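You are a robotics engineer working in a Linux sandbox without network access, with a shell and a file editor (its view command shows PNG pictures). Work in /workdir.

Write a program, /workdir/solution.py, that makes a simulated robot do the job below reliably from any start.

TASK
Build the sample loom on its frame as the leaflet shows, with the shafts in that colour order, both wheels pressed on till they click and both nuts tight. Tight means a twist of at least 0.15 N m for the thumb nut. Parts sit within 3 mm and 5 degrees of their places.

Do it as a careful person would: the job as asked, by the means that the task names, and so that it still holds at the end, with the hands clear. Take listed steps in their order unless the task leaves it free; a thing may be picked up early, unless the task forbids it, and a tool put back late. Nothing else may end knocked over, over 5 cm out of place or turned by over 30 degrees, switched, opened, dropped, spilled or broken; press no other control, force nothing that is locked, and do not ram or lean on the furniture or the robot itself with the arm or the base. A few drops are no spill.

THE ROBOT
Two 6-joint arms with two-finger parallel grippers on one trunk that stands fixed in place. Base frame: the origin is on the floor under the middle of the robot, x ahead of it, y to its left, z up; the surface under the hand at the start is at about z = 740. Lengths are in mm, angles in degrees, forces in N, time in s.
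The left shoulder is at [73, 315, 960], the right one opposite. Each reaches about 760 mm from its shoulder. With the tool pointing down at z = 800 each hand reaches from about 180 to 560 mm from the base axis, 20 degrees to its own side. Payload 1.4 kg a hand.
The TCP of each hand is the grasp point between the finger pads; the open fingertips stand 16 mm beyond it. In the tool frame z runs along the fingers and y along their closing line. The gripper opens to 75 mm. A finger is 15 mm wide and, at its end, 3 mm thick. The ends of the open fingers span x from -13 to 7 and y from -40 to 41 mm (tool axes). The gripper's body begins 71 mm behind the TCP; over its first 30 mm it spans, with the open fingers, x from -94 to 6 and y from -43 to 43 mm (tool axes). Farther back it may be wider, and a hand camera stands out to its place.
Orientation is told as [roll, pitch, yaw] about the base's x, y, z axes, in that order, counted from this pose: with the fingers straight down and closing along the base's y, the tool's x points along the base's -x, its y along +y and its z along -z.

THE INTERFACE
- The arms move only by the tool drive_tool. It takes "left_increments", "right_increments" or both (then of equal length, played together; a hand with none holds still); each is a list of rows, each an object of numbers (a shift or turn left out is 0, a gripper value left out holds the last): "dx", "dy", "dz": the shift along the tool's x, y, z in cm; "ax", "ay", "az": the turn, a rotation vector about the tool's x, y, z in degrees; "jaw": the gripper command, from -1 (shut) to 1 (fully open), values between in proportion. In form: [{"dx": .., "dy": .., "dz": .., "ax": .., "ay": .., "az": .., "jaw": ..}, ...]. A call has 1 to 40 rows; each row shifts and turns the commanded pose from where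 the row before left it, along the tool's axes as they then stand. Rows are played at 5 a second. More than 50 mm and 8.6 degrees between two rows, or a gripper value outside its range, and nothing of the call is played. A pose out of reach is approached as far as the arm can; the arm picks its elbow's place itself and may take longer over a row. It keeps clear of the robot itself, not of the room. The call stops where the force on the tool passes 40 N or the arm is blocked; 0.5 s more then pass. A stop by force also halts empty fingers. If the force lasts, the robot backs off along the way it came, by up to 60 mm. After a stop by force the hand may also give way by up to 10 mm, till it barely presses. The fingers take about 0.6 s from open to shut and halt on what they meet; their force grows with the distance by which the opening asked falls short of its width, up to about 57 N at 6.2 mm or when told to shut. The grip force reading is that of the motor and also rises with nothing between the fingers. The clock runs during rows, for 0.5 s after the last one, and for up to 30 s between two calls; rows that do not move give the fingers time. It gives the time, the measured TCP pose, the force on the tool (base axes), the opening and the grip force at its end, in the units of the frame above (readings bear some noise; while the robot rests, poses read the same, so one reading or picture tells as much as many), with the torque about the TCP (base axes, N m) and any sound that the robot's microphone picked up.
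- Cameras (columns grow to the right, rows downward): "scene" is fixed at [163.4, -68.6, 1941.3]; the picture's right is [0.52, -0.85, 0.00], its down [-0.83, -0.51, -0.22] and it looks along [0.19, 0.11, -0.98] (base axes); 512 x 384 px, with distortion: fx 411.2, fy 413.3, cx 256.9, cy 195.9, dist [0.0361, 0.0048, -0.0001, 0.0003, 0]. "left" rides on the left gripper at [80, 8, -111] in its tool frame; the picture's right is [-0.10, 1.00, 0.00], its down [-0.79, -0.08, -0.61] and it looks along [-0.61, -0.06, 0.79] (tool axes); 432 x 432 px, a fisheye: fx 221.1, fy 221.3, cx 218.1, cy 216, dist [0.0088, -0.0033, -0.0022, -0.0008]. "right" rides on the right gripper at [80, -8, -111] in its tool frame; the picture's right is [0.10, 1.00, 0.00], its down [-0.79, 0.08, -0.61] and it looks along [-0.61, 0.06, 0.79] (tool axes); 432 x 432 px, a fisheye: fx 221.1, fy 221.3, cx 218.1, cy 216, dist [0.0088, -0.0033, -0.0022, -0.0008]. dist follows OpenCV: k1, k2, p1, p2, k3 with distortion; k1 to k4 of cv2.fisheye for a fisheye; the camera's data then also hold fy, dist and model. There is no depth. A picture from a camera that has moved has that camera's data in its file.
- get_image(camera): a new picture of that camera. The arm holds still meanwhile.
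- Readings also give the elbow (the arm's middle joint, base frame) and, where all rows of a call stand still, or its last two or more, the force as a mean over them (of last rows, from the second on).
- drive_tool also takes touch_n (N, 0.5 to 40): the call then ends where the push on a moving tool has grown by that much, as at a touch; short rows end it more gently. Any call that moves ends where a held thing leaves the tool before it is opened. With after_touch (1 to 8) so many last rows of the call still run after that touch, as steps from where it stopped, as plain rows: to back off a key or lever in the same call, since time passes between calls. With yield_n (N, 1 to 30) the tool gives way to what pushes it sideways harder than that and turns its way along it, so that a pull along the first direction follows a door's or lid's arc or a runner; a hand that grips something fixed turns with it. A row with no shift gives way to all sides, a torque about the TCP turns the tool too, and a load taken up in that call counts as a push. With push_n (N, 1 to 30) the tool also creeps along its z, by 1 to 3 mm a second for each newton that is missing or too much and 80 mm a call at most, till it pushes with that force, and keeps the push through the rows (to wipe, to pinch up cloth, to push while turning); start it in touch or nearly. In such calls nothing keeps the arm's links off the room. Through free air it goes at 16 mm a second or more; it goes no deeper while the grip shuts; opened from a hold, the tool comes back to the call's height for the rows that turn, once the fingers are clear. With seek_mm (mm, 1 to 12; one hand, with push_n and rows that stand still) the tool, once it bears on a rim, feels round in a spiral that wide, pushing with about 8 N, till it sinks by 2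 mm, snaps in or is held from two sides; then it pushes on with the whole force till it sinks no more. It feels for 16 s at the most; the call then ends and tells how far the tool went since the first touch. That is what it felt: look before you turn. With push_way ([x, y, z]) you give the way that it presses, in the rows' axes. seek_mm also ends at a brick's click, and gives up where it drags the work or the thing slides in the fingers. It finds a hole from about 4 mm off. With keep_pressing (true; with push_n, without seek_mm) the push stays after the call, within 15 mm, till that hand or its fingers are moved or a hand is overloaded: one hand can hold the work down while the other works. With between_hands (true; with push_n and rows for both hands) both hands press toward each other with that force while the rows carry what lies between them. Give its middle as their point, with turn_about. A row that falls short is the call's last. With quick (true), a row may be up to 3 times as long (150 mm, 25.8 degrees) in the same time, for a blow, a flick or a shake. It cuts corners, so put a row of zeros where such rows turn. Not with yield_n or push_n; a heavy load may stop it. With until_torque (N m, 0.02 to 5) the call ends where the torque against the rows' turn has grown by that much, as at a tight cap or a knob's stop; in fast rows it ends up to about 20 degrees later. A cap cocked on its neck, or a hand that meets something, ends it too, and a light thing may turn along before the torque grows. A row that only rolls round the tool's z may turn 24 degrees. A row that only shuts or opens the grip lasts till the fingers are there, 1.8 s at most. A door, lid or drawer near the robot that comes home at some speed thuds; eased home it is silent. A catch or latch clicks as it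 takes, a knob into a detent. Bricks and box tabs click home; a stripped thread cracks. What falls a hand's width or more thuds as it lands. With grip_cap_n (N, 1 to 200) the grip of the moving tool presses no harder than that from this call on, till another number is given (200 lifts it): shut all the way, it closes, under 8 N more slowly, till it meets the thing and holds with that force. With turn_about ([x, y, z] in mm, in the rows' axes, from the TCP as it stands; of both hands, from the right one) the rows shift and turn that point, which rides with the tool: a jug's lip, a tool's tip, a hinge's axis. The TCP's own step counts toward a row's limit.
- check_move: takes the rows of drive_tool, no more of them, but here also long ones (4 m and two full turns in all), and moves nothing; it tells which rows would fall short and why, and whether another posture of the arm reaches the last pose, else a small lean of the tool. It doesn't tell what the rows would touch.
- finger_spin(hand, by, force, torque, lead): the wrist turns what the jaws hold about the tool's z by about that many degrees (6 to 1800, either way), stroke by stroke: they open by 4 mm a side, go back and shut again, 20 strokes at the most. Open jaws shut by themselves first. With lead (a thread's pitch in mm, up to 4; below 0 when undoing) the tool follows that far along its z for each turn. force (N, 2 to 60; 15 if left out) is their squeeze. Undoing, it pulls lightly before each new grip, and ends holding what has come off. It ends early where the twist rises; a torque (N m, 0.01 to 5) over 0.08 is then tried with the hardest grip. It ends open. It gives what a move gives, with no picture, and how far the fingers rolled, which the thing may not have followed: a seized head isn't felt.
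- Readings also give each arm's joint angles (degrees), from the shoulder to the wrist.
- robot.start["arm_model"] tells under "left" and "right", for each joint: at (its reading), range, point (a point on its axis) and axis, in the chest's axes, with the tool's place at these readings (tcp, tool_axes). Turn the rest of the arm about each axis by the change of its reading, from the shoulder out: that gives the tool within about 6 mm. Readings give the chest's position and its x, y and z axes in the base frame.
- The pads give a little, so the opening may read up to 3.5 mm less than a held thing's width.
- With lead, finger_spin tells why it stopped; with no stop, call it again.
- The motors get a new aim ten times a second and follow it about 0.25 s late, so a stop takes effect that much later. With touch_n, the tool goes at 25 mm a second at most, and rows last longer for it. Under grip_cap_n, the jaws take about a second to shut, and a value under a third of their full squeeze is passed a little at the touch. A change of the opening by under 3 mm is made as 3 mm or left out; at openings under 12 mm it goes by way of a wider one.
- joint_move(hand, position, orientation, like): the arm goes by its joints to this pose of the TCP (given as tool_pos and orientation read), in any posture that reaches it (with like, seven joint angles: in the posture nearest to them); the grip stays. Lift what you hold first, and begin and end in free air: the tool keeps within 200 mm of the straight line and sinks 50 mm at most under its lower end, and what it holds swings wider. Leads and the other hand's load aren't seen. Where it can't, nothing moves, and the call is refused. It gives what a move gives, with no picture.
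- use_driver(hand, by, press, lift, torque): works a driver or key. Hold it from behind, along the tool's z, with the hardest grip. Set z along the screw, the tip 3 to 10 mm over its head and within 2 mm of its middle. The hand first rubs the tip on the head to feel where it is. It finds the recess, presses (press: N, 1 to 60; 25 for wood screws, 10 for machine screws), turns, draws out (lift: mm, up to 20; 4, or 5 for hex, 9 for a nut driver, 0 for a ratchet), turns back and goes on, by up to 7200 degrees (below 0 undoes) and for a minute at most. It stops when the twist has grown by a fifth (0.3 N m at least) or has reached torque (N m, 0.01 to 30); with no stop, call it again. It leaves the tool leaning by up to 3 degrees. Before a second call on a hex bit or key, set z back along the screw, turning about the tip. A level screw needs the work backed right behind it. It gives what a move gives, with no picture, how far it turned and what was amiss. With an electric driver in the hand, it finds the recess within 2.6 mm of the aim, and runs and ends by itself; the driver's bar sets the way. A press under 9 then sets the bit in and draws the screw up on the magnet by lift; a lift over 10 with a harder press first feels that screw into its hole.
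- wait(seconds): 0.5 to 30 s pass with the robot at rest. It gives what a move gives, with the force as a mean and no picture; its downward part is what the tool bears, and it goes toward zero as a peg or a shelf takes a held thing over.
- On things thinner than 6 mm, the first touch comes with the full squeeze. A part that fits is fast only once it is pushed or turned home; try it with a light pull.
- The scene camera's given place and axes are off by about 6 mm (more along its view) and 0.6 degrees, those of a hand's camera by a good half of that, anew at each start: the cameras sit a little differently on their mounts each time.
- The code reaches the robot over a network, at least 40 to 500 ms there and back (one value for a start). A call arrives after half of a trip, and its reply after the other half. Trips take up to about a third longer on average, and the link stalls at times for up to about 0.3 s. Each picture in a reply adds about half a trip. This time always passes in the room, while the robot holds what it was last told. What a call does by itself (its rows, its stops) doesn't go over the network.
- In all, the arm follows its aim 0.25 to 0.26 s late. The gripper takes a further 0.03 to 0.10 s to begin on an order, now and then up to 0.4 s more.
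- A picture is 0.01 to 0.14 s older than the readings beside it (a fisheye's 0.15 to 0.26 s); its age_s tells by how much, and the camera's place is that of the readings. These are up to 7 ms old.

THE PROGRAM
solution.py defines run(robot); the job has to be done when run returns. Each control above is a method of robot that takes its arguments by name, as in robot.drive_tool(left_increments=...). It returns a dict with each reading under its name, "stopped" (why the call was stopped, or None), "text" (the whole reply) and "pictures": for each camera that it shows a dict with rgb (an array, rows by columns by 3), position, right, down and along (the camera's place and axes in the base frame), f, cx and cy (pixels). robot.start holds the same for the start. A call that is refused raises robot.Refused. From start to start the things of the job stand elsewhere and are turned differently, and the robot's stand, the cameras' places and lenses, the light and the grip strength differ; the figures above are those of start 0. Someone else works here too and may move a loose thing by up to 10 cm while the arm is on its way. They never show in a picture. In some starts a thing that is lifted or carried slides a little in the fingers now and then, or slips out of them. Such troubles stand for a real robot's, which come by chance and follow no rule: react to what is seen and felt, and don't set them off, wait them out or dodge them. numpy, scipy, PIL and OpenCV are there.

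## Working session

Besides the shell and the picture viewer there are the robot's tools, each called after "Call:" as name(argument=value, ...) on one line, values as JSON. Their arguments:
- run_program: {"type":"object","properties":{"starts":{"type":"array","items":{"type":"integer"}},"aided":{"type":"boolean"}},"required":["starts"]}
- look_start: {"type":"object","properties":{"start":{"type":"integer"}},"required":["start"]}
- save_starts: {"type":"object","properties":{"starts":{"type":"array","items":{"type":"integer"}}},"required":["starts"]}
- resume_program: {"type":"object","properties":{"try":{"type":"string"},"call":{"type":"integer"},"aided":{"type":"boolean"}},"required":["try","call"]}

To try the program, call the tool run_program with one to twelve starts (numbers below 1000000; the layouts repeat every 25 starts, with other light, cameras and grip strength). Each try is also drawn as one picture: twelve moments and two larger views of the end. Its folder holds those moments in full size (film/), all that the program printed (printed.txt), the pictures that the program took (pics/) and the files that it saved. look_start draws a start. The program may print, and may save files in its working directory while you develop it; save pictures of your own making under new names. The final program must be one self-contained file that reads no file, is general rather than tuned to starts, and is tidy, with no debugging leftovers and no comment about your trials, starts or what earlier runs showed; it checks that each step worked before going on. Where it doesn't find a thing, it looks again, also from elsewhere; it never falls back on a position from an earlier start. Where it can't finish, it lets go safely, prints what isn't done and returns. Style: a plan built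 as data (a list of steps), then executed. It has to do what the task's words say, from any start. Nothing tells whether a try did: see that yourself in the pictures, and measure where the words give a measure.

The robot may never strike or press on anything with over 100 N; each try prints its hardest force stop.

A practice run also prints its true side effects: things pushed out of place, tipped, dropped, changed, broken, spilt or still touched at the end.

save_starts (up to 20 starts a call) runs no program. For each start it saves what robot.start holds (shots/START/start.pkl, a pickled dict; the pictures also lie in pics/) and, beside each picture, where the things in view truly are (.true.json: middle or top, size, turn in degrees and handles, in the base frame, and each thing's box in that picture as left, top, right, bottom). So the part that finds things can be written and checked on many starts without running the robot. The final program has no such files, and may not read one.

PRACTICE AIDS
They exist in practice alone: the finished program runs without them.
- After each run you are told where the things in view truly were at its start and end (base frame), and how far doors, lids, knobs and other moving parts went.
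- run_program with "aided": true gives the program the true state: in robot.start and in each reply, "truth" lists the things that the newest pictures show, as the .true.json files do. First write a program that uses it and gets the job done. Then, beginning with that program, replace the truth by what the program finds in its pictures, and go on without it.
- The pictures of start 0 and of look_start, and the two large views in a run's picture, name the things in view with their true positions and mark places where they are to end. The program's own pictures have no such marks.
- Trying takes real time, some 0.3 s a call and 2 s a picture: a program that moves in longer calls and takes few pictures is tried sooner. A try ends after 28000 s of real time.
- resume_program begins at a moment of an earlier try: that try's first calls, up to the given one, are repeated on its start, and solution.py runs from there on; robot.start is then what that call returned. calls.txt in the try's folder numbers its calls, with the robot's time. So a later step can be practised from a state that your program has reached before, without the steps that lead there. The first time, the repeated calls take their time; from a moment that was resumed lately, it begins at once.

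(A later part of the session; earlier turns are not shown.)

```bash
cd /workdir; cat src/bench.py; cat src/plan.py
```

```text
from plan import *

# ---------------------------------------------------------------- the workbench: what is on it, and looking at it
def aimed(position, heading, tilt):
    """A tool pose that leans forward from straight down by tilt, toward a heading (degrees)."""
    return pose(position, rot(Z * heading * DEG) @ rot(-Y * tilt * DEG) @ POINTING_DOWN)


PARKED = {hand: aimed((260, -520 * s, 1080), -35 * s, 25) for hand, s in SIDE.items()}
FIXTURE_AREAS = {"frame": ((300, 570), (-280, 80)), "tray": ((280, 550), (-610, -250)), "rack": ((160, 430), (50, 410))}
SURVEY = [
    ("right", aimed((450, -100, 1010), 20, 18), "frame"), ("right", aimed((470, -430, 990), -10, 15), "tray"),
    ("right", aimed((420, -300, 1010), 55, 35), "frame"), ("right", aimed((420, -280, 1000), -55, 25), "tray"),
    ("right", aimed((330, -450, 1000), 40, 50), None), ("right", aimed((330, -200, 1010), -25, 40), None),
    ("left", aimed((440, 220, 1050), -10, 20), "rack"), ("left", aimed((400, 150, 1070), -70, 30), "frame"),
    ("left", aimed((440, 180, 1060), 25, 30), "rack"), ("left", aimed((300, 380, 1070), -35, 50), None),
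    ("left", aimed((520, 100, 1060), -25, 40), None), ("left", aimed((300, 120, 1080), 15, 40), None)]
IN_HOLDER, LYING_STILL = spread((1.2, 1.5, 0.3), (0.3, 0.5, 0.6)), spread((1.0, 1.0, 0.4), (0.3, 0.3, 0.6))
ON_SOMETHING, STEADY = spread((5, 5, 6), (3, 3, 5)), spread(0.15, 0.1)
PUSHED = spread((6, 6, 0), (0, 0, 2))


def stances_of(part, ups):
    """The ways for a part to lie over the table's origin with one of these directions of its own upward."""
    found = []
    for up in ups:
        turn, axis = Rotation.align_vectors([Z], [up])[0].as_matrix(), ROUND_ABOUT.get(part.kind)
        corners = part.shape.bounds @ turn.T
        stance = pose((*-corners.mean(0)[:2], TABLE_Z + 6 - corners[:, 2].min()), turn)
        sweep = 1 if axis is not None and abs(axis @ up) > 0.9 else 180 if part.kind in (*REVERSIBLE, "wheel") and up @ Z > 0.9 else 360
        found += [yawed(0, 0, 0, a) @ stance for a in range(0, sweep, 8)]
    return found


def resting_ups(part):
    """The directions of a part that may point upward once it has come to rest."""
    size = np.ptp(part.shape.bounds, axis=0)
    ups = [s * axis for axis, height in zip(np.eye(3), size) for s in both(1) if height < 2.2 * size.min()]
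    if part.kind in ROUND_ABOUT:
        return [X] + [up for up in ups if up @ ROUND_ABOUT[part.kind] > 0]
    return ups


class Bench:
    def __init__(self, robot):
        self.belief, shapes = Belief(), kit_shapes()
        self.arms = {hand: Arm(self.belief, robot, hand) for hand in SIDE}
        self.arms["left"].other, self.arms["right"].other = self.arms["right"], self.arms["left"]
        self.table = Thing(self.belief, "table", None, None, np.eye(4), spread(0, 0))
        self.table.loosen(spread((0, 0, 4), (0.7, 0.7, 0)), pose((100, 0, TABLE_Z)))
        self.fixtures = {kind: Thing(self.belief, kind, shapes[kind], self.table, np.eye(4), spread(0, 0)) for kind in FIXTURE_AREAS}
        self.parts = {name: Thing(self.belief, kind, shapes[kind], self.fixtures[fixture], place, IN_HOLDER)
                      for name, (kind, fixture, place) in PACKING.items()}
        self.frame, self.scene, self.lay = self.fixtures["frame"], [], {}

    def bodies(self, *without):
        """All that stands still, as (shape, pose)."""
        standing = [(t.shape, t.place) for t in self.scene if t not in without and not isinstance(t.parent, Arm)]
        return standing + [(TABLE, self.table.place), (STAND, np.eye(4))] + [(LEAFLET, self.frame.place)] * (self.frame in self.scene)

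    def move(self, arm, tool, opening=None):
        """Take an arm to a tool pose through free air, setting its jaws on the way if there is room for that, else on arrival."""
        goal, bodies = arm.reach([tool])[0], self.bodies()
        early = opening is None or min(clearance(balls_of(arm, None, w), bodies) for w in np.linspace(arm.opening, opening, 5)[1:]) > 6
        arm.travel(*route(arm, goal, bodies, opening if early else None), opening if early else None)
        if not early:
            arm.set_jaws(opening)

    def withdraw(self, arm):
        """Draw an empty hand out, backward or upward, till nothing is between or close beside its fingers."""
        bodies, options = self.bodies(), []
        least = min(clearance(balls_of(arm), bodies), 2.5) - 1.0
        for share in (0, 0.35, 0.65, 1):
            way = unit(share * Z - (1 - share) * arm.place[:3, 2])
            for distance in range(0, 121, 8):
                tool = shifted(arm.place, way * distance)
                q, margin = arm.solve(tool)
                balls = balls_of(arm, q)
                if distance and (margin < 1 or clearance(balls, bodies) < least or gap_between(balls, balls_of(arm.other)) < 8):
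                    break
                room = min(clearance(balls, bodies, 14), clearance(balls_of(arm, q, 0), bodies, 14))
                options.append((distance + 20 * share * (distance > 0) - 12 * room, distance, tool))
        _, distance, tool = min(options, key=lambda option: option[0])
        if distance:
            arm.glide(tool)

    def park(self, arm):
        if arm.miss(PARKED[arm.hand]) > 40:
            self.move(arm, PARKED[arm.hand])

    def make_room(self, arm, tool):
        """Park the other arm unless it is well clear of this arm's way to a pose."""
        way = np.linspace(arm.joints, arm.solve(tool)[0], 6)
        if min(gap_between(balls_of(arm, q), balls_of(arm.other), 90) for q in way) < 80:
            self.park(arm.other)

    def snap(self, *arms):
        """New pictures, with all that stands still fitted to them."""
        arms[0].call("wait", seconds=0.5)
        pictures = []
        for arm in arms:
            arm.lens = arm.robot.get_image(camera=arm.hand)["pictures"][arm.hand]
            pictures.append(Picture(arm.lens, functools.partial(hands_mask, arm=arm)))
        return pictures

    def landmarks(self, arm, *without):
        near = [t for t in self.scene if t.kind in FIXTURE_AREAS or np.linalg.norm(t.place[:3, 3] - arm.camera.place[:3, 3]) < 420]
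        return [t for t in near if t not in without and not isinstance(t.parent, Arm)]

    def orient(self, arm, picture, *without):
        """Correct an arm's errors by the things that stand still; a poor fit is tried again with more doubt."""
        before, best = self.belief.save(), None
        for arm_doubt, frame_doubt in ((0, 0), (3, 0), (1, 1)):
            self.belief.restore(before)
            arm.doubt(arm_doubt)
            self.frame.loosen(PUSHED * frame_doubt)
            fit = track(self.belief, picture, arm.camera, self.scene, self.landmarks(arm, *without), 0.3)
            frame = fit.each.get(self.frame, Fit(0, 0.0, {}))
            share = min(fit.share, frame.share + 0.08) if frame.seen > 40 else fit.share
            if best is None or share > max(best[0] + 0.05, 0.3):
                best = share, fit, self.belief.save()
            if best[0] > 0.66 or fit.seen < 20 or (arm_doubt and frame.seen <= 40):
                break
        self.belief.restore(best[2])
        return best[1]

    def look(self, arms, part, doubts, axes=np.eye(4)):
        """Fit a part to new pictures, trying each doubt about its pose; tells the share of its edges that was found."""
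        pictures = self.snap(*arms)
        for arm, picture in zip(arms, pictures):
            self.orient(arm, picture, part)
        before, best = self.belief.save(), None
        for wider, doubt in enumerate(doubts):
            part.loosen(doubt, axes)
            fits = sorted(zip(arms, pictures), key=lambda view: -self.in_view(part, *view))
            fits = [track(self.belief, picture, arm.camera, self.scene, [part], 0.3) for arm, picture in fits]
            seen = sum(fit.seen for fit in fits)
            share = sum(fit.seen * fit.share for fit in fits) / (seen + 1)
            if best is None or share > best[0] + 0.08:
                best = share, self.belief.save(), seen, wider
            self.belief.restore(before)
            if share > 0.75:
                break
        self.belief.restore(best[1])
        self.note("look", part, pictures, best)
        return best[0]

    def in_view(self, part, arm, picture):
        bodies = [(t.shape, t.place) for t in self.scene]
        return boldness(visible_edges(picture, arm.camera.place, bodies, [self.scene.index(part)])).sum()

    def note(self, *what):
        pass

    def lookouts(self, arm, points, count, ranges=(130, 380), beside_other=True):
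        """Tool poses, with their joint angles, in free air from which an arm's camera has one of the points in the clear part of its view."""
        rng, size = np.random.default_rng(int(arm.reply["time_s"])), 25000
        cameras = np.tile(np.eye(4), (size, 1, 1))
        cameras[:, :3, :3] = Rotation.random(size, random_state=rng).as_matrix()
        sights = unit(np.c_[rng.uniform(-0.4, 0.4, size), rng.uniform(-0.7, -0.15, size), np.ones(size)])
        toward = np.einsum("nij,nj->ni", cameras[:, :3, :3], sights)
        cameras[:, :3, 3] = rng.choice([*points, points.mean(0)], size) - toward * rng.uniform(*ranges, (size, 1))
        tools = cameras @ inv(arm.camera.value)
        joints, margin = arm.solve(tools)
        bodies, other = self.bodies(), balls_of(arm.other)

        def free(k):
            balls = balls_of(arm, joints[k])
            return (not beside_other or gap_between(balls, other, 50) > 45) and clearance(balls, bodies) > 24

        return [(tools[k], joints[k]) for k in itertools.islice(filter(free, np.flatnonzero((margin > 6) & (toward[:, 2] < 0.1))), count)]

    def viewpoint(self, arm, part, points, reference):
        """A tool pose from which a picture will best tell where these points on the part lie on the reference."""
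        choices = self.lookouts(arm, apply(part.place, points), 20)
        if not choices:
            raise Trouble(f"found no place for the {arm.hand} arm to look from")
        return min(choices, key=lambda c: self.doubt_after(arm, c[1], part, points, reference) + 0.004 * np.abs(c[1] - arm.joints).sum())[0]

    def doubt_after(self, arm, q, part, points, reference):
        """How unsure (mm) the points would be after a picture from these joint angles."""
        saved, reading = self.belief.save(), arm.q
        arm.q = arm.reading_at(q)
        arm.slacken(0.0)
        part.loosen(spread(0.7, 0.4))
        picture = Picture(arm.lens, functools.partial(hands_mask, arm=arm))
        edges, _, rows, gain = linearised(self.belief, picture, arm.camera, self.scene, [part, reference])
        weight = boldness(edges) / (EDGE_SIGMA ** 2 * SAMPLES_PER_FACT * 2)
        self.belief.learn(gain, np.eye(rows.shape[1]) + rows.T @ (rows * weight[:, None]))
        link = part.relative_to(reference)[1]
        links = np.vstack([adjoint(pose(-np.array(point, float)))[:3] @ link for point in points])
        doubt = np.sqrt(np.trace(links @ self.belief.cov @ links.T) / len(points))
        self.belief.restore(saved)
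        arm.q = reading
        return doubt

    def shown(self, arm, picture, tool, points):
        """How well (0 if not at all) each point would show in an arm's camera from a tool pose."""
        camera = tool @ arm.camera.value
        local = apply(inv(camera), points)
        ranges = np.linalg.norm(local, axis=1)
        free = cast([(t.shape, t.place) for t in self.scene], camera, unit(local))[0] > ranges - 12
        return free * (picture.clearance(picture.project(local)) > 12) * np.minimum(300 * (camera[2, 3] - points[:, 2]) / ranges ** 2, 1)

    def go_and_see(self, points, weights, avoid=None):
        """Move the arm whose camera can show these points best, not from a place to avoid. Gives the arm and how well each shows."""
        pictures = {arm: Picture(arm.lens, functools.partial(own_hand_mask, arm=arm)) for arm in self.arms.values() if arm.load is None}
        views = [(arm, tool, self.shown(arm, picture, tool, points)) for arm, picture in pictures.items()
                 for tool, _ in self.lookouts(arm, points, 25, (180, 380), False)
                 if avoid is None or np.linalg.norm((tool @ arm.camera.value)[:3, 3] - avoid) > 130]
        if not views:
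            raise Trouble("found no place to look from")
        arm, tool, shown = max(views, key=lambda view: view[2] @ weights)
        self.make_room(arm, tool)
        self.move(arm, tool, 75)
        return arm, shown

    def confirm(self, part, avoid, doubt):
        """Look at a part from a new side; tells whether it is there."""
        points = apply(part.place, part.shape.skin[::len(part.shape.skin) // 30 + 1])
        return self.look([self.go_and_see(points, np.ones(len(points)), avoid)[0]], part, [STEADY, doubt]) > 0.55

    def find(self, part, reach, stances, views=4):
        """Search for a part round the place where it was last known to be."""
        self.scene, last = [thing for thing in self.scene if thing is not part], inv(self.table.place) @ part.place
        region = apply(last, part.shape.bounds.mean(0))[:2, None] + both(reach)
        points = apply(self.table.place, [(x, y, TABLE_Z + 18) for x in np.linspace(*region[0], 8) for y in np.linspace(*region[1], 8)])
        weights = np.exp(-(np.linalg.norm(points - points.mean(0), axis=1) / reach) ** 2)
        for _ in range(views):
            arm, shown = self.go_and_see(points, weights)
            weights *= 1 - 0.9 * shown
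            picture, = self.snap(arm)
            self.orient(arm, picture)
            found = search(self.belief, picture, arm.camera, self.scene + [part], self.table, part, [part], stances, region, ON_SOMETHING, 0.55)
            self.note("found", part, [picture])
            if found:
                self.scene.append(part)
                if self.confirm(part, arm.camera.place[:3, 3], spread(3, 2)):
                    return True
                self.scene.remove(part)
        part.put(self.table, last, ON_SOMETHING)
        return False

    def find_strays(self):
        """The castle top and the nuts are not always in their holders."""
        for part in self.parts.values():
            if part not in self.scene:
                self.scene.append(part)
                if not self.confirm(part, None, spread((6, 6, 2), 1)):
                    self.find(part, 225 if part.kind == "nut" else 135, stances_of(part, [Z]))

    def survey(self):
        """Find the frame, the tray and the rack, and learn the arms' errors from views all round."""
        for arm in self.arms.values():
            arm.jump(arm.q + np.array([0, 0, -4, -6, 0, 0]) * DEG)
        self.park(self.arms["left"])
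        stances = [yawed(0, 0, TABLE_Z, a) for a in range(-15, 16, 3)]
        for hand, tool, kind in SURVEY:
            arm = self.arms[hand]
            self.park(arm.other)
            self.move(arm, tool, 75)
            picture, = self.snap(arm)
            fixture = self.fixtures.get(kind)
            if fixture is not None and fixture not in self.scene:
                group = [fixture] + [t for t in self.parts.values() if t.parent is fixture and t.kind not in ("top", "nut")]
                if search(self.belief, picture, arm.camera, self.scene + group, self.table, fixture, group, stances, FIXTURE_AREAS[kind],
                          spread((20, 20, 0.2), (0.02, 0.02, 6)), 0.45):
                    self.scene += group
                self.note("found", fixture, [picture])
            elif self.scene:
                self.note("survey", self.orient(arm, picture), [picture])
        missing = [kind for kind, fixture in self.fixtures.items() if fixture not in self.scene]
        if missing:
            raise Trouble("did not find the " + " or the ".join(missing))
        self.find_strays()
from grasps import *
from scipy.sparse.csgraph import dijkstra

# ---------------------------------------------------------------- choosing holds, meeting places and routes
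BACK_OFF, LIFT, JAW_ROOM, RELEASE_ROOM, PASS_COST = 50.0, 45.0, 16.0, 6.5, 5.0
Hold = collections.namedtuple("Hold", "cost arm grasp")


def backed(tool, distance=BACK_OFF):
    return tool @ pose((0, 0, -distance))


def balls_of(arm, q=None, opening=None):
    """Balls that cover an arm and what it holds, at joint angles q."""
    q = arm.joints if q is None else q
    balls = arm_balls(arm.hand, q, arm.opening if opening is None else opening)
    if arm.load is None:
        return balls
    return np.vstack([balls, as_balls(apply(forward(arm.hand, q) @ arm.load.value, arm.load.shape.skin), 1.0)])


def picking_stops(tool):
    """The poses that a hand goes through to take a part, each with the room left between part and jaws."""
    return [(tool, JAW_ROOM), (backed(tool), JAW_ROOM), (shifted(tool, Z * LIFT), 0)]


def placing_stops(back, turn, tool):
    """The same for fitting a part from a way back, and turning it there."""
    return [(t @ tool, RELEASE_ROOM) for t in turn] + [(tool, RELEASE_ROOM), (shifted(tool, back), 0), (shifted(tool, back / 2), 0), (backed(tool, 35), RELEASE_ROOM)]


class Access:
    """How well an arm can use each grasp on a part at some place. Reach is worked out at once, room when asked for.

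    effort adds a cost for the joint angles at the first stop; spare scales the margins that are asked for."""

    def __init__(self, arm, kind, place, grasps, stops, bodies, effort=None, spare=1.0):
        self.arm, self.grasps, self.bodies, self.effort, self.least, self.known = arm, grasps, bodies, effort, 1.8 * spare ** 2, {}
        self.turns, extra = map(np.array, zip(*symmetries(kind)))
        tools, self.rooms = zip(*stops(place @ self.turns @ np.array([grasp.tool for grasp in grasps])[:, None]))
        self.joints, margin = arm.solve(np.stack(tools, 2))
        self.strain = np.where(margin.min(2) > 3 * spare, 12 / np.maximum(margin.min(2), 1) + extra, np.inf)
        self.bound = self.strain.min(1)

    def best(self, number):
        """The least cost of a grasp over the part's symmetries (infinite if there is no room), and that symmetry."""
        if number not in self.known:
            best = np.inf, None
            for k in np.argsort(self.strain[number]):
                if self.strain[number, k] >= best[0] - 0.2:
                    break
                cost, gap = self.strain[number, k] + (self.effort(self.joints[number, k, 0]) if self.effort else 0), 10.0
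                for q, room in zip(self.joints[number, k], self.rooms):
                    if gap > self.least and cost + 4 / gap - 0.4 < best[0]:
                        gap = clearance(arm_balls(self.arm.hand, q, min(self.grasps[number].width + room, 75)), self.bodies, gap)
                if gap > self.least and cost + 4 / gap - 0.4 < best[0]:
                    best = cost + 4 / gap - 0.4, self.turns[k]
            self.known[number] = best
        return self.known[number]

    def hold(self, number, weight):
        """The hold by a grasp, with the part's symmetry worked in."""
        (cost, turn), grasp = self.best(number), self.grasps[number]
        return Hold(cost + weight * grasp.cost, self.arm, grasp._replace(tool=turn @ grasp.tool))

    def holds(self, weight):
        """The best hold of each family."""
        found = {}
        for number, grasp in enumerate(self.grasps):
            if grasp.family not in found and np.isfinite(self.bound[number]) and np.isfinite(self.best(number)[0]):
                found[grasp.family] = self.hold(number, weight)
        return list(found.values())


def direct_hold(picking, placing):
    """The best hold with which one arm can both take a part and fit it, in a list; an empty list if there is none."""
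    bounds, found = picking.bound + placing.bound + 3 * np.array([grasp.cost for grasp in picking.grasps]), []
    for number in np.argsort(bounds):
        if bounds[number] >= (found[0].cost if found else np.inf):
            break
        if np.isfinite(placing.best(number)[0]) and np.isfinite(picking.best(number)[0]):
            hold = picking.hold(number, 3)
            found = [min(found + [hold._replace(cost=hold.cost + placing.best(number)[0])], key=lambda h: h.cost)]
    return found


def hands_fit(a, b):
    """Whether two hands can hold one part by these grasps, and come and go."""
    for step, distances in ((40, [0]), (13, (0, 30))):
        swept = [np.vstack([moved_balls(backed(g.tool, d), hand_balls(min(g.width + JAW_ROOM, 75), step)) for d in distances]) for g in (a, b)]
        if gap_between(*swept, 12) < 11:
            return False
    return True


MEETING_TURNS = Rotation.random(1500, random_state=0).as_matrix()
MEETING_SPOTS = np.random.default_rng(0).uniform((260, -90, 960), (470, 90, 1160), (1500, 3))


def meeting_place(giver, taker, shape, bodies):
    """A pose in free air for a part at which both holds are within easy reach, or None."""
    places = np.tile(np.eye(4), (len(MEETING_TURNS), 1, 1))
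    places[:, :3, :3] = MEETING_TURNS
    places[:, :3, 3] = MEETING_SPOTS - MEETING_TURNS @ (giver.grasp.tool[:3, 3] + taker.grasp.tool[:3, 3]) / 2
    joints, margins = zip(*(hold.arm.solve(backed(places @ hold.grasp.tool, d)) for hold in (giver, taker) for d in (0, BACK_OFF)))
    margin = np.min(margins, 0)
    for k in np.argsort(-margin)[:min(12, (margin > 8).sum())]:
        a, a_back, b, b_back = (arm_balls(hold.arm.hand, q[k], hold.grasp.width) for hold, q in zip((giver, giver, taker, taker), joints))
        if clearance(np.vstack([a, a_back, b, b_back, as_balls(apply(places[k], shape.skin))]), bodies) > 25 and (
                min(gap_between(a, b), gap_between(a_back, b), gap_between(a, b_back)) > 11):
            return places[k]
    return None


def relay(part, firsts, lasts, bodies):
    """The cheapest chain of holds found from one of firsts to one of lasts, passed from hand to hand up to three times."""
    turns = [turn for turn, _ in symmetries(part.kind)[::2 if part.kind in ROUND_ABOUT else 1]]

    def turned(holds):
        return [hold._replace(grasp=hold.grasp._replace(tool=turn @ hold.grasp.tool)) for hold in holds for turn in turns]

    def passes(chains, holds, scatter):
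        """Longer chains, cheap ones first."""
        costs = np.add.outer([sum(h.cost for h in chain) for chain in chains], [h.cost for h in holds])
        costs += scatter * np.random.default_rng(0).uniform(size=costs.shape)
        costs[np.equal.outer([chain[-1].arm.hand for chain in chains], [h.arm.hand for h in holds])] = np.inf
        tried = 0
        for i, j in zip(*np.unravel_index(np.argsort(costs, None)[:min(5000, np.isfinite(costs).sum())], costs.shape)):
            if tried < 150 and hands_fit(chains[i][-1].grasp, holds[j].grasp):
                tried += 1
                if meeting_place(chains[i][-1], holds[j], part.shape, bodies) is not None:
                    yield chains[i] + [holds[j]]

    chains, lasts = [[hold] for hold in firsts], turned(lasts)
    for _ in range(3 if firsts and lasts else 0):
        found = [chain for scatter in (0.3, 6) for chain in itertools.islice(passes(chains, lasts, scatter), 1)]
        if found:
            return min(found, key=lambda chain: sum(h.cost for h in chain))
        between = [Hold(grasp.cost, arm, grasp) for grasp in grasps_on(part.kind, part.shape) for arm in (firsts[0].arm, firsts[0].arm.other)]
        chains = list(itertools.islice(passes(chains, turned(between), 4), 40))
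        if not chains:
            break
    return []


def route(arm, goal, bodies, opening=None):
    """Joint angles to pass through, in straight lines, on a free way to the goal, and the room (mm) kept on that way."""
    other, rng, gaps = balls_of(arm.other), np.random.default_rng(0), {}

    def gap(q):
        if q.tobytes() not in gaps:
            balls = balls_of(arm, q, opening)
            gaps[q.tobytes()] = min(clearance(balls, bodies), gap_between(balls, other))
        return gaps[q.tobytes()]

    ends = [(forward(arm.hand, q), gap(q)) for q in (arm.joints, goal)]

    def free(q, wish):
        tool = forward(arm.hand, q)
        return gap(q) >= min(wish, *(room - 1.5 + 0.1 * max(np.linalg.norm(offset(end, tool)[:3]) - 40, 0) for end, room in ends))

    def joined(a, b, wish):
        path = steps_between(arm.hand, a, b, 12, 3)
        return all(free(path[i], wish) for i in rng.permutation(len(path)))

    def waypoints():
        for (tool, _), height in itertools.product(ends, (50, 110, 170, 240)):
            yield from (shifted(tool, Z * height), backed(tool, height), shifted(backed(tool, 60), Z * height))
        while True:
            tool, size = forward(arm.hand, arm.joints + rng.choice([0, 1, rng.uniform()]) * (goal - arm.joints)), rng.uniform(0.2, 1)
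            yield shifted(nudged(tool, rng.normal(size=6) * spread(0, 25 * size)), rng.normal((-40, 0, 170), 80) * size)

    for wish, count in ((22, 0), (22, 60), (14, 110), (7, 220)):
        solved = map(arm.solve, itertools.islice(waypoints(), count * 5))
        nodes = [arm.joints, goal, *itertools.islice((q for q, margin in solved if margin > 2.5 and free(q, wish)), count)]
        lengths, checked = cdist(nodes, nodes, "euclidean", w=(4, 4, 3, 1.5, 1, 1)) ** 1.25 + 0.15, set()
        for _ in range(2 * count + 1):
            total, before = dijkstra(lengths, indices=0, return_predecessors=True)
            if not np.isfinite(total[1]):
                break
            way = [1] if count else [0, 1]
            while way[0] != 0:
                way.insert(0, before[way[0]])
            for a, b in zip(way, way[1:]):
                if (a, b) not in checked and not joined(nodes[a], nodes[b], wish):
                    lengths[a, b] = lengths[b, a] = 0
                    break
                checked.add((a, b))
            else:
                corners = [nodes[i] for i in way]
                for k in range(len(corners) - 2, 0, -1):
                    if joined(corners[k - 1], corners[k + 1], wish):
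                        del corners[k]
                return corners[1:], wish
    raise Trouble(f"found no free way for the {arm.hand} arm")
```

```bash
cd /workdir; cat src/arm.py src/grasps.py src/hand.py src/kin.py src/geo.py
```

```text
from search import *

# ---------------------------------------------------------------- moving an arm
STIFFNESS = np.array([80, 80, 80, 10, 10, 10]) * 1000.0
FRICTION_LAG, LAG_PER_NM = np.array([[0.2, 0.1, 0.6, 0.5, 0.3, 0.3], [0, 0.06, 0, 0.28, 0.3, 0]]) * DEG
WEIGHTS = {"roller": 1.3, "wheel": 0.35, "beam": 0.6, "post": 1.5, "top": 0.9, "nut": 0.4, "arm": 0.35, "reed": 0.5, "cap": 0.8,
           **dict.fromkeys(KNOBS, 0.5)}


class Trouble(Exception):
    """A move or a check did not come off; the step is to be tried again."""


def steps_between(hand, a, b, mm, degrees):
    """Joint angles from a to b, so spaced that the tool goes at most that far from one to the next."""
    tools = [forward(hand, q) for q in np.linspace(a, b, 5)]
    twists = np.array([offset(s, t) for s, t in zip(tools, tools[1:])])
    count = 4 * max(np.linalg.norm(twists[:, :3], axis=1).max() / mm, np.linalg.norm(twists[:, 3:], axis=1).max() / DEG / degrees)
    return list(np.linspace(a, b, int(count) + 2)[1:])


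class Arm(ArmModel):
    """Commands are kept as joint angles, since that is where friction and sag act."""

    def __init__(self, belief, robot, hand):
        super().__init__(belief, hand)
        self.robot, self.other, self.load, self.grasp, self.lens = robot, None, None, None, None
        self.known_command, self.trim, self.reply = None, np.zeros(6), robot.start
        self.take_reading(robot.start)

    def call(self, control, **arguments):
        try:
            reply = getattr(self.robot, control)(**arguments)
        except self.robot.Refused as refusal:
            raise Trouble(f"the robot refused: {refusal}") from refusal
        for arm in (self, self.other):
            arm.reply = reply
            arm.take_reading(reply)
        return reply

    def jump(self, q):
        """Go to joint angles by the robot's own joint move, which also makes the command known."""
        tool = forward(self.hand, q)
        turn = Rotation.from_matrix(tool[:3, :3] @ POINTING_DOWN).as_euler("xyz", degrees=True)
        self.call("joint_move", hand=self.hand, position=tool[:3, 3].tolist(), orientation=turn.tolist(),
                  like=np.insert(q / DEG, 2, 0).tolist())
        self.known_command = q

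    @property
    def command(self):
        """The joint angles last commanded; after a stop they are made known again by a joint move on the spot."""
        if self.known_command is None:
            self.jump(np.clip(self.q + self.sag(self.joints), JOINT_MIN + 0.3 * DEG, JOINT_MAX - 0.3 * DEG))
        return self.known_command

    def play(self, path, opening=None, **options):
        """Command these joint angles, one to a row."""
        for start in range(0, len(path), 40):
            tools = [forward(self.hand, q) for q in [self.command, *path[start:start + 40]]]
            jaw = {} if opening is None else {"jaw": min(opening / 37.5 - 1, 1.0)}
            rows = [dict(zip(("dx", "dy", "dz", "ax", "ay", "az"), (offset(a, b) / spread(10, 1)).tolist()), **jaw)
                    for a, b in zip(tools, tools[1:])]
            reply = self.call("drive_tool", **{self.hand + "_increments": rows}, **options)
            self.known_command = path[start:start + 40][-1]
            if reply["stopped"] or "out of reach" in reply["text"]:
                self.known_command = None
                raise Trouble(f"the {self.hand} arm was stopped: {reply['stopped'] or 'out of reach'}")

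    def set_jaws(self, opening, **options):
        self.play([self.command] * 2, opening, **options)

    def strain(self, joints, point, force, torque=0.0):
        """How far the joints are to be commanded beyond where they stand to put a force and a torque (N mm) on a point (tool axes)."""
        turn = forward(self.hand, joints)[:3, :3]
        return jacobian(self.hand, joints).T @ np.r_[force, np.cross(turn @ point, force) + torque] / STIFFNESS

    def softness(self, point, way):
        """How far (mm) a point (tool axes) gives way to each newton along a direction."""
        return self.strain(self.joints, point, way) ** 2 @ STIFFNESS

    def sag(self, joints):
        if self.load is None:
            return np.zeros(6)
        return self.strain(joints, apply(self.load.value, self.load.shape.skin.mean(0)), Z * WEIGHTS[self.load.kind])

    def aim(self, joints):
        """The command that would hold these true joint angles if there were no friction."""
        return self.reading_at(joints) + self.sag(joints)

    def lag(self):
        return FRICTION_LAG + LAG_PER_NM * np.abs(self.burden(self.q))

    def relax(self):
        self.play([self.q + self.sag(self.joints)])

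    def travel(self, corners, room, opening=None):
        """Pass through these joint angles, the faster the more room there is."""
        self.trim = np.zeros(6)
        for q in corners:
            lead = self.lag() * np.tanh((q - self.joints) / DEG)
            self.play(steps_between(self.hand, self.command, self.aim(q) + lead, 1.6 * room, room / 3), opening)

    def line(self, start, end, mm):
        """Commands along the straight line from one tool pose to another."""
        twist = offset(start, end)
        count = int(max(np.linalg.norm(twist[:3]) / mm, np.linalg.norm(twist[3:]) / DEG / (mm / 2.5))) + 1
        return np.array([self.aim(q) for q in self.reach([nudged(start, twist * part) for part in np.linspace(0, 1, count + 1)])])

    def reach(self, tools):
        joints, margin = self.solve(np.array(tools))
        if margin[-1] < 0.3 or margin.min() < -1.5:
            raise Trouble(f"a move is out of the {self.hand} arm's reach")
        return joints

    def follow(self, path, **options):
        self.play(steps_between(self.hand, self.command, path[0], 10, 4)[:-1] + list(path), **options)

    def glide(self, tool, mm=6.0, opening=None):
        """Go straight to a tool pose, leading each joint by its friction."""
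        path = self.line(self.place, tool, mm)
        heading = np.tanh(np.diff(path, axis=0) * len(path) / (0.3 * DEG))
        self.follow(path[1:] + self.lag() * heading, opening=opening)

    def stroke(self, start, end, learn=0.0):
        """Run from one tool pose to another with every joint sliding, which lands far more exactly than creeping does.

        In free air, a share (learn) of the miss is kept to trim the next stroke."""
        path, lag = self.line(start, end, 2.5), self.lag()
        heading = np.where(path[-1] > path[0], 1, -1)
        run_up = heading * np.maximum(2 * lag + 0.4 * DEG - np.abs(path[min(6, len(path) - 1)] - path[0]), 0)
        ramp = np.clip(1 - np.arange(-1, len(path)) / 6, 0, 1)[:, None]
        self.follow(np.vstack([path[:1], path]) + lag * heading + self.trim - run_up * ramp)
        self.trim = self.trim + learn * (path[-1] - self.aim(self.joints))

    def miss(self, tool):
        twist = offset(self.place, tool)
        return np.linalg.norm(twist[:3]) + 60 * np.linalg.norm(twist[3:])
from arm import *

# ---------------------------------------------------------------- ways to take hold of each kind of part
Grasp = collections.namedtuple("Grasp", "tool width cost family depth")


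def sash_sites(height):
    return ([((0, y, height - 7), X, 8, abs(y) / 90) for y in (0, -45, 45, -75, 75, -100, 100)]
            + [((0, y, 50), X, 8, 2.0) for y in both(102)])


# Where the pads may meet a part: point, closing direction, width there, and how poor a hold that is.
SITES = {
    "roller": [((0, y, 0), X, 30, abs(y) / 40) for y in (0, -60, 60)],
    "wheel": [((0, y, 0), X, 48, abs(y) / 6) for y in (0, -3, 3)] + [((0, 0, 14), Y, 18, 0.3)],
    "beam": [((0, y, 9), axis, width, abs(y) / 50) for y in (0, -45, 45, -90, 90) for axis, width in ((X, 22), (Z, 18))],
    "post": [((x, 0, z), Y, 24, abs(x) / 40 + (130 - z) / 80) for x in (0, -34, 34) for z in (130, 90, 55, 20)],
    "top": [((x, y, 6), Y, 39, 0.5 + abs(x) / 50) for x in (0, -25, 25) for y in both(108.5)]
    + [((x, y, 6), axis, width, 0.7 + abs(y) / 60) for x in both(44.5) for y in (0, -65, 65) for axis, width in ((X, 13), (Z, 12))]
    + [((x, y, 6), Z, 12, 1.5) for x in both(30) for y in both(112)],
    "nut": [((0, 0, 10), Y, 28, 0)],
    "arm": [((0, 0, z), axis, width, (82 - z) / 50) for z in (82, 50, 15) for axis, width in ((X, 26), (Y, 24))],
    "reed": sash_sites(93),
    "cap": [((0, y, 27), X, 14, abs(y) / 50) for y in (0, -25, 25)]
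    + [((0, y, 9), axis, width, abs(y) / 50) for y in (-60, 60, -95, 95) for axis, width in ((X, 24), (Z, 18))],
    **{colour: sash_sites(100) + [((0, y, 176), X, 13, 0.4), ((0, y, 176), Y, 24, 0.4), ((0, y, 140), X, 8, 0.6)]
       for colour, y in KNOBS.items()}}
BITES = {3: 1.2, 6: 0.5, 11: 0.2, 17: 0.0}
ROUND_ABOUT = {"roller": Y, "wheel": Y, "nut": Z}
REVERSIBLE = "beam", "top", "cap", "reed"


def symmetries(kind):
    """The turns that leave a part the same, each with a cost."""
    if kind in ROUND_ABOUT:
        return [(pose(turn=rot(ROUND_ABOUT[kind] * a * DEG)), 0.0) for a in range(0, 360, 15)]
    return [(np.eye(4), 0.0)] + [(yawed(0, 0, 0, 180), 0.3)] * (kind in REVERSIBLE)


@functools.lru_cache(maxsize=None)
def grasps_on(kind, shape):
    """Tool poses in the part's axes at which only the pads touch it, best first. A family differs only in its bite."""
    found, body = [], [(shape, np.eye(4))]
    ways = itertools.product(SITES[kind], (1,) if kind in ROUND_ABOUT else both(1), np.arange(0, 360, 10) * DEG)
    for family, ((point, closing, width, cost), sign, angle) in enumerate(ways):
        along = X if closing @ Z else -Z
        for bite, poor in BITES.items():
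            tool = pose(point, np.c_[np.cross(sign * closing, along), sign * closing, along] @ rot(Y * angle)) @ pose((2.5, 0, bite - 16))
            if kind == "nut" and tool[2, 2] < 0:
                rise = 2.6 - apply(tool, finger_points(width, 8)[0])[:, 2].min()
                tool, poor = shifted(tool, Z * rise), max(rise, 0) / 2 + abs(bite - 6) / 10
            if clearance(moved_balls(tool, hand_balls(width + 6)), body, 3) > 2.4 and clearance(moved_balls(tool, HAND_BALLS), body, 9) > 8:
                depth = next(d for d in range(5, 300, 5) if clearance(moved_balls(tool @ pose(-Z * d), hand_balls(0)), body, 1) > 0)
                found.append(Grasp(tool, width, cost + poor + max(depth - 30, 0) / 25, family, depth))
    return sorted((grasp for grasp in found if grasp.depth <= 65 and (kind != "nut" or grasp.cost < 2.5)), key=lambda grasp: grasp.cost)
from track import *
import functools
from scipy.spatial.distance import cdist

# ---------------------------------------------------------------- the shape of the hand (tool axes)
FINGER_SECTIONS = np.array([(16, -9, 5.5, 3), (-12, -33, 5.5, 7.5), (-30, -50, 6.5, 14), (-46, -69, 7.5, 23), (-55, -92, 9, 27), (-72, -92, 9, 27)])


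def finger_points(opening, step):
    """Points all over both fingers, from their sections (z, lowest x, highest x, thickness)."""
    points = []
    for z in np.union1d(np.linspace(16, -72, int(88 / step) + 1), [-55]):
        low, high, thick = (np.interp(-z, -FINGER_SECTIONS[:, 0], FINGER_SECTIONS[:, i]) for i in (1, 2, 3))
        points += [(x, y, z) for x in np.linspace(low, high, int((high - low) / step) + 2) for y in (0, thick)]
    one = np.array(points) + Y * opening / 2
    return one, one * (1, -1, 1)


HAND_BALLS = np.array([(x, y, -84, 15) for x in np.linspace(-82, -3, 5) for y in np.linspace(-29, 29, 4)]
                      + [(-44, 0, z, 31) for z in (-112, -132, -152, -175)] + [(x, 0, -126, 11) for x in (-5, 12, 29, 46, 63)]
                      + [(88, y, -121, 19) for y in both(8)], float)
TABLE = Shape([box("table", (150, 1500), both(1500), (0, TABLE_Z))], 500)
STAND = Shape([box("black", (-200, 115), both(360), (0, 895))]
              + [box("black", (0, 125), (s * 245, s * 355), (895, 1005)) for s in both(1)], 500)
LEAFLET = Shape([box("cloth", (197, 400), both(240), (0, 80)), box("cloth", (215, 400), both(240), (80, 310))], 500)


def as_balls(points, radius=0.0):
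    return np.c_[points, np.full(len(points), radius)]


def moved_balls(t, balls):
    return np.c_[apply(t, balls[:, :3]), balls[:, 3]]


@functools.lru_cache(maxsize=None)
def hand_balls(opening, step=8):
    return np.vstack([as_balls(np.vstack(finger_points(opening, step))), HAND_BALLS])


LINK_BALLS = {1: as_balls(np.linspace((0, 0, 100), (0, 0, UPPER_ARM), 5), 42), 2: as_balls(np.linspace((30, 0, 50), (215, 0, 60), 6), 38),
              3: np.array([(0, -14, 0, 32), (0, 14, 0, 32), (30, 0, 20, 35), (WRIST, 0, 45, 37), (WRIST, 0, 72, 37)], float)}


def arm_balls(hand, q, opening):
    """Balls (x, y, z, radius) that cover the hand and the links."""
    links = link_poses(hand, q)
    return np.vstack([moved_balls(links[-1], hand_balls(round(opening)))] + [moved_balls(links[k], b) for k, b in LINK_BALLS.items()])


def clearance(balls, bodies, enough=30.0):
    """The least gap between the balls and the bodies (shape, pose); no more than enough."""
    least = enough
    for shape, place in bodies:
        local = apply(inv(place), balls[:, :3])
        near = np.maximum(shape.bounds[0] - local, local - shape.bounds[1]).max(1) - balls[:, 3] < least
        if near.any():
            least = min(least, (shape.distance(local[near]) - balls[near, 3]).min())
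    return least


def gap_between(a, b, enough=30.0):
    """The least gap between two sets of balls; no more than enough."""
    for _ in range(2):
        low, high = (b[:, :3] - b[:, 3:]).min(0) - enough, (b[:, :3] + b[:, 3:]).max(0) + enough
        a, b = b, a[((a[:, :3] + a[:, 3:] > low) & (a[:, :3] - a[:, 3:] < high)).all(1)]
        if not len(b):
            return enough
    return min(enough, (cdist(a[:, :3], b[:, :3]) - a[:, 3:] - b[:, 3]).min())


def outline_mask(picture, outlines):
    mask = np.zeros(picture.rgb.shape[:2], np.uint8)
    for points in outlines:
        if (points[:, 2] > 0).any():
            cv2.fillConvexPoly(mask, cv2.convexHull(np.round(picture.project(points[points[:, 2] > 0])).astype(np.int32)), 1)
    return cv2.dilate(mask, np.ones((7, 7))) > 0


def own_hand_mask(picture, arm):
    palm = np.array([(x, y, z) for x in (-92, 7) for y in np.linspace(-48, 48, 9) for z in (-68, -110)])
    return outline_mask(picture, [apply(inv(arm.camera.value), points) for points in (*finger_points(arm.opening, 15), palm)])


def hands_mask(picture, arm):
    """The pixels in an arm's camera that its own hand and the other arm take up."""
    other, to_camera = arm.other, inv(arm.camera.place)
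    outlines = [apply(to_camera @ other.place, points) for points in finger_points(other.opening, 15)]
    balls = moved_balls(to_camera, arm_balls(other.hand, other.joints, 0))
    outlines += [ball[:3] + ball[3] * unit(np.mgrid[-1:2, -1:2, -1:2].reshape(3, -1).T) for ball in balls[balls[:, 3] > 0]]
    return own_hand_mask(picture, arm) | outline_mask(picture, outlines)
from geo import *

# ---------------------------------------------------------------- the arms' kinematics
SIDE = {"left": -1, "right": 1}
JOINT_MIN = np.array([-148, -88, 2, -88, 2, -118]) * DEG
JOINT_MAX = np.array([173, 118, 175, 88, 178, 118]) * DEG
SHOULDER_OUT, UPPER_ARM, FOREARM, WRIST = 20.0, 264.0, (245.0, 60.0), 74.0
FLANGE_TO_TOOL = pose((166.3, 0, -44), [[0, 0, 1], [0, 1, 0], [-1, 0, 0]])
TOOL_TO_FLANGE = inv(FLANGE_TO_TOOL)


def arm_base(hand):
    return np.array([60.0, -300.0 * SIDE[hand], 960.0])


def link_poses(hand, q):
    """The pose of each link, at its joint, and last that of the tool."""
    s = SIDE[hand]
    steps = [(arm_base(hand), Z * s * q[0]), (X * SHOULDER_OUT, Y * q[1]), (Z * UPPER_ARM, Y * (q[2] - np.pi / 2)),
             (X * FOREARM[0] + Z * FOREARM[1], Y * q[3]), (X * WRIST, Z * s * (np.pi / 2 - q[4])), (X * 0, X * s * q[5])]
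    links = [np.eye(4)]
    for position, turn in steps:
        links.append(links[-1] @ pose(position, rot(turn)))
    return links[1:] + [links[-1] @ FLANGE_TO_TOOL]


def forward(hand, q):
    return link_poses(hand, q)[-1]


def jacobian(hand, q):
    """The tool's shift and turn, in base axes, for each joint."""
    *links, tool = link_poses(hand, q)
    s = SIDE[hand]
    axes = np.array([link[:3, :3] @ a for link, a in zip(links, (Z * s, Y, Y, Y, -Z * s, X * s))])
    return np.c_[np.cross(axes, tool[:3, 3] - np.array([link[:3, 3] for link in links])), axes].T


def inverse(hand, tool, offsets):
    """Joint angles for tool poses, and the margin (degrees) left to the limits of joints that read less by the offsets."""
    s = SIDE[hand]
    flange = tool @ TOOL_TO_FLANGE
    x, y, z = np.moveaxis(flange[..., :3, 3] - arm_base(hand), -1, 0)
    heading = np.arctan2(y, x)
    cos, sin = np.cos(heading)[..., None], np.sin(heading)[..., None]
    ahead, across = cos * flange[..., 0, :] + sin * flange[..., 1, :], cos * flange[..., 1, :] - sin * flange[..., 0, :]
    pitch, swing = np.arctan2(-flange[..., 2, 0], ahead[..., 0]), np.arcsin(np.clip(across[..., 0], -1, 1))
    roll = np.arctan2(-across[..., 2], across[..., 1])
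    out, up = np.hypot(x, y) - SHOULDER_OUT - WRIST * np.cos(pitch), z + WRIST * np.sin(pitch)
    span, fore = np.hypot(out, up), np.hypot(*FOREARM)
    bend = np.arccos(np.clip((span ** 2 - UPPER_ARM ** 2 - fore ** 2) / (2 * UPPER_ARM * fore), -1, 1))
    shoulder = np.arctan2(out, up) - np.arctan2(fore * np.sin(bend), UPPER_ARM + fore * np.cos(bend))
    elbow = bend + np.arctan2(FOREARM[1], FOREARM[0])
    q = np.stack([s * heading, shoulder, elbow, pitch + np.pi / 2 - shoulder - elbow, np.pi / 2 - s * swing, s * roll], -1)
    return q, np.minimum(np.minimum(q - offsets - JOINT_MIN, JOINT_MAX + offsets - q).min(-1) / DEG, (UPPER_ARM + fore - span) / 2)
import cv2
import numpy as np
from scipy.spatial.transform import Rotation

# ---------------------------------------------------------------- rigid poses (mm, radians inside)
DEG = np.pi / 180
X, Y, Z = np.eye(3)
POINTING_DOWN = np.diag([-1.0, 1.0, -1.0])


def rot(vector):
    return cv2.Rodrigues(np.asarray(vector, float))[0]


def rotvec(matrix):
    return Rotation.from_matrix(matrix).as_rotvec()


def pose(position=(0, 0, 0), turn=None):
    out = np.eye(4)
    out[:3, 3] = position
    if turn is not None:
        out[:3, :3] = turn
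    return out


def yawed(x, y, z, degrees=0.0):
    return pose((x, y, z), rot(Z * degrees * DEG))


def inv(t):
    return pose(-t[:3, :3].T @ t[:3, 3], t[:3, :3].T)


def apply(t, points):
    return np.asarray(points, float) @ t[:3, :3].T + t[:3, 3]


def nudged(t, twist):
    """The pose t, shifted and turned along its own axes."""
    return t @ pose(twist[:3], rot(twist[3:]))


def offset(a, b):
    """The twist that nudges pose a onto pose b."""
    d = inv(a) @ b
    return np.r_[d[:3, 3], rotvec(d[:3, :3])]


def shifted(t, shift):
    return pose(shift) @ t


def unit(v):
    return v / (np.linalg.norm(v, axis=-1, keepdims=True) + 1e-12)
```

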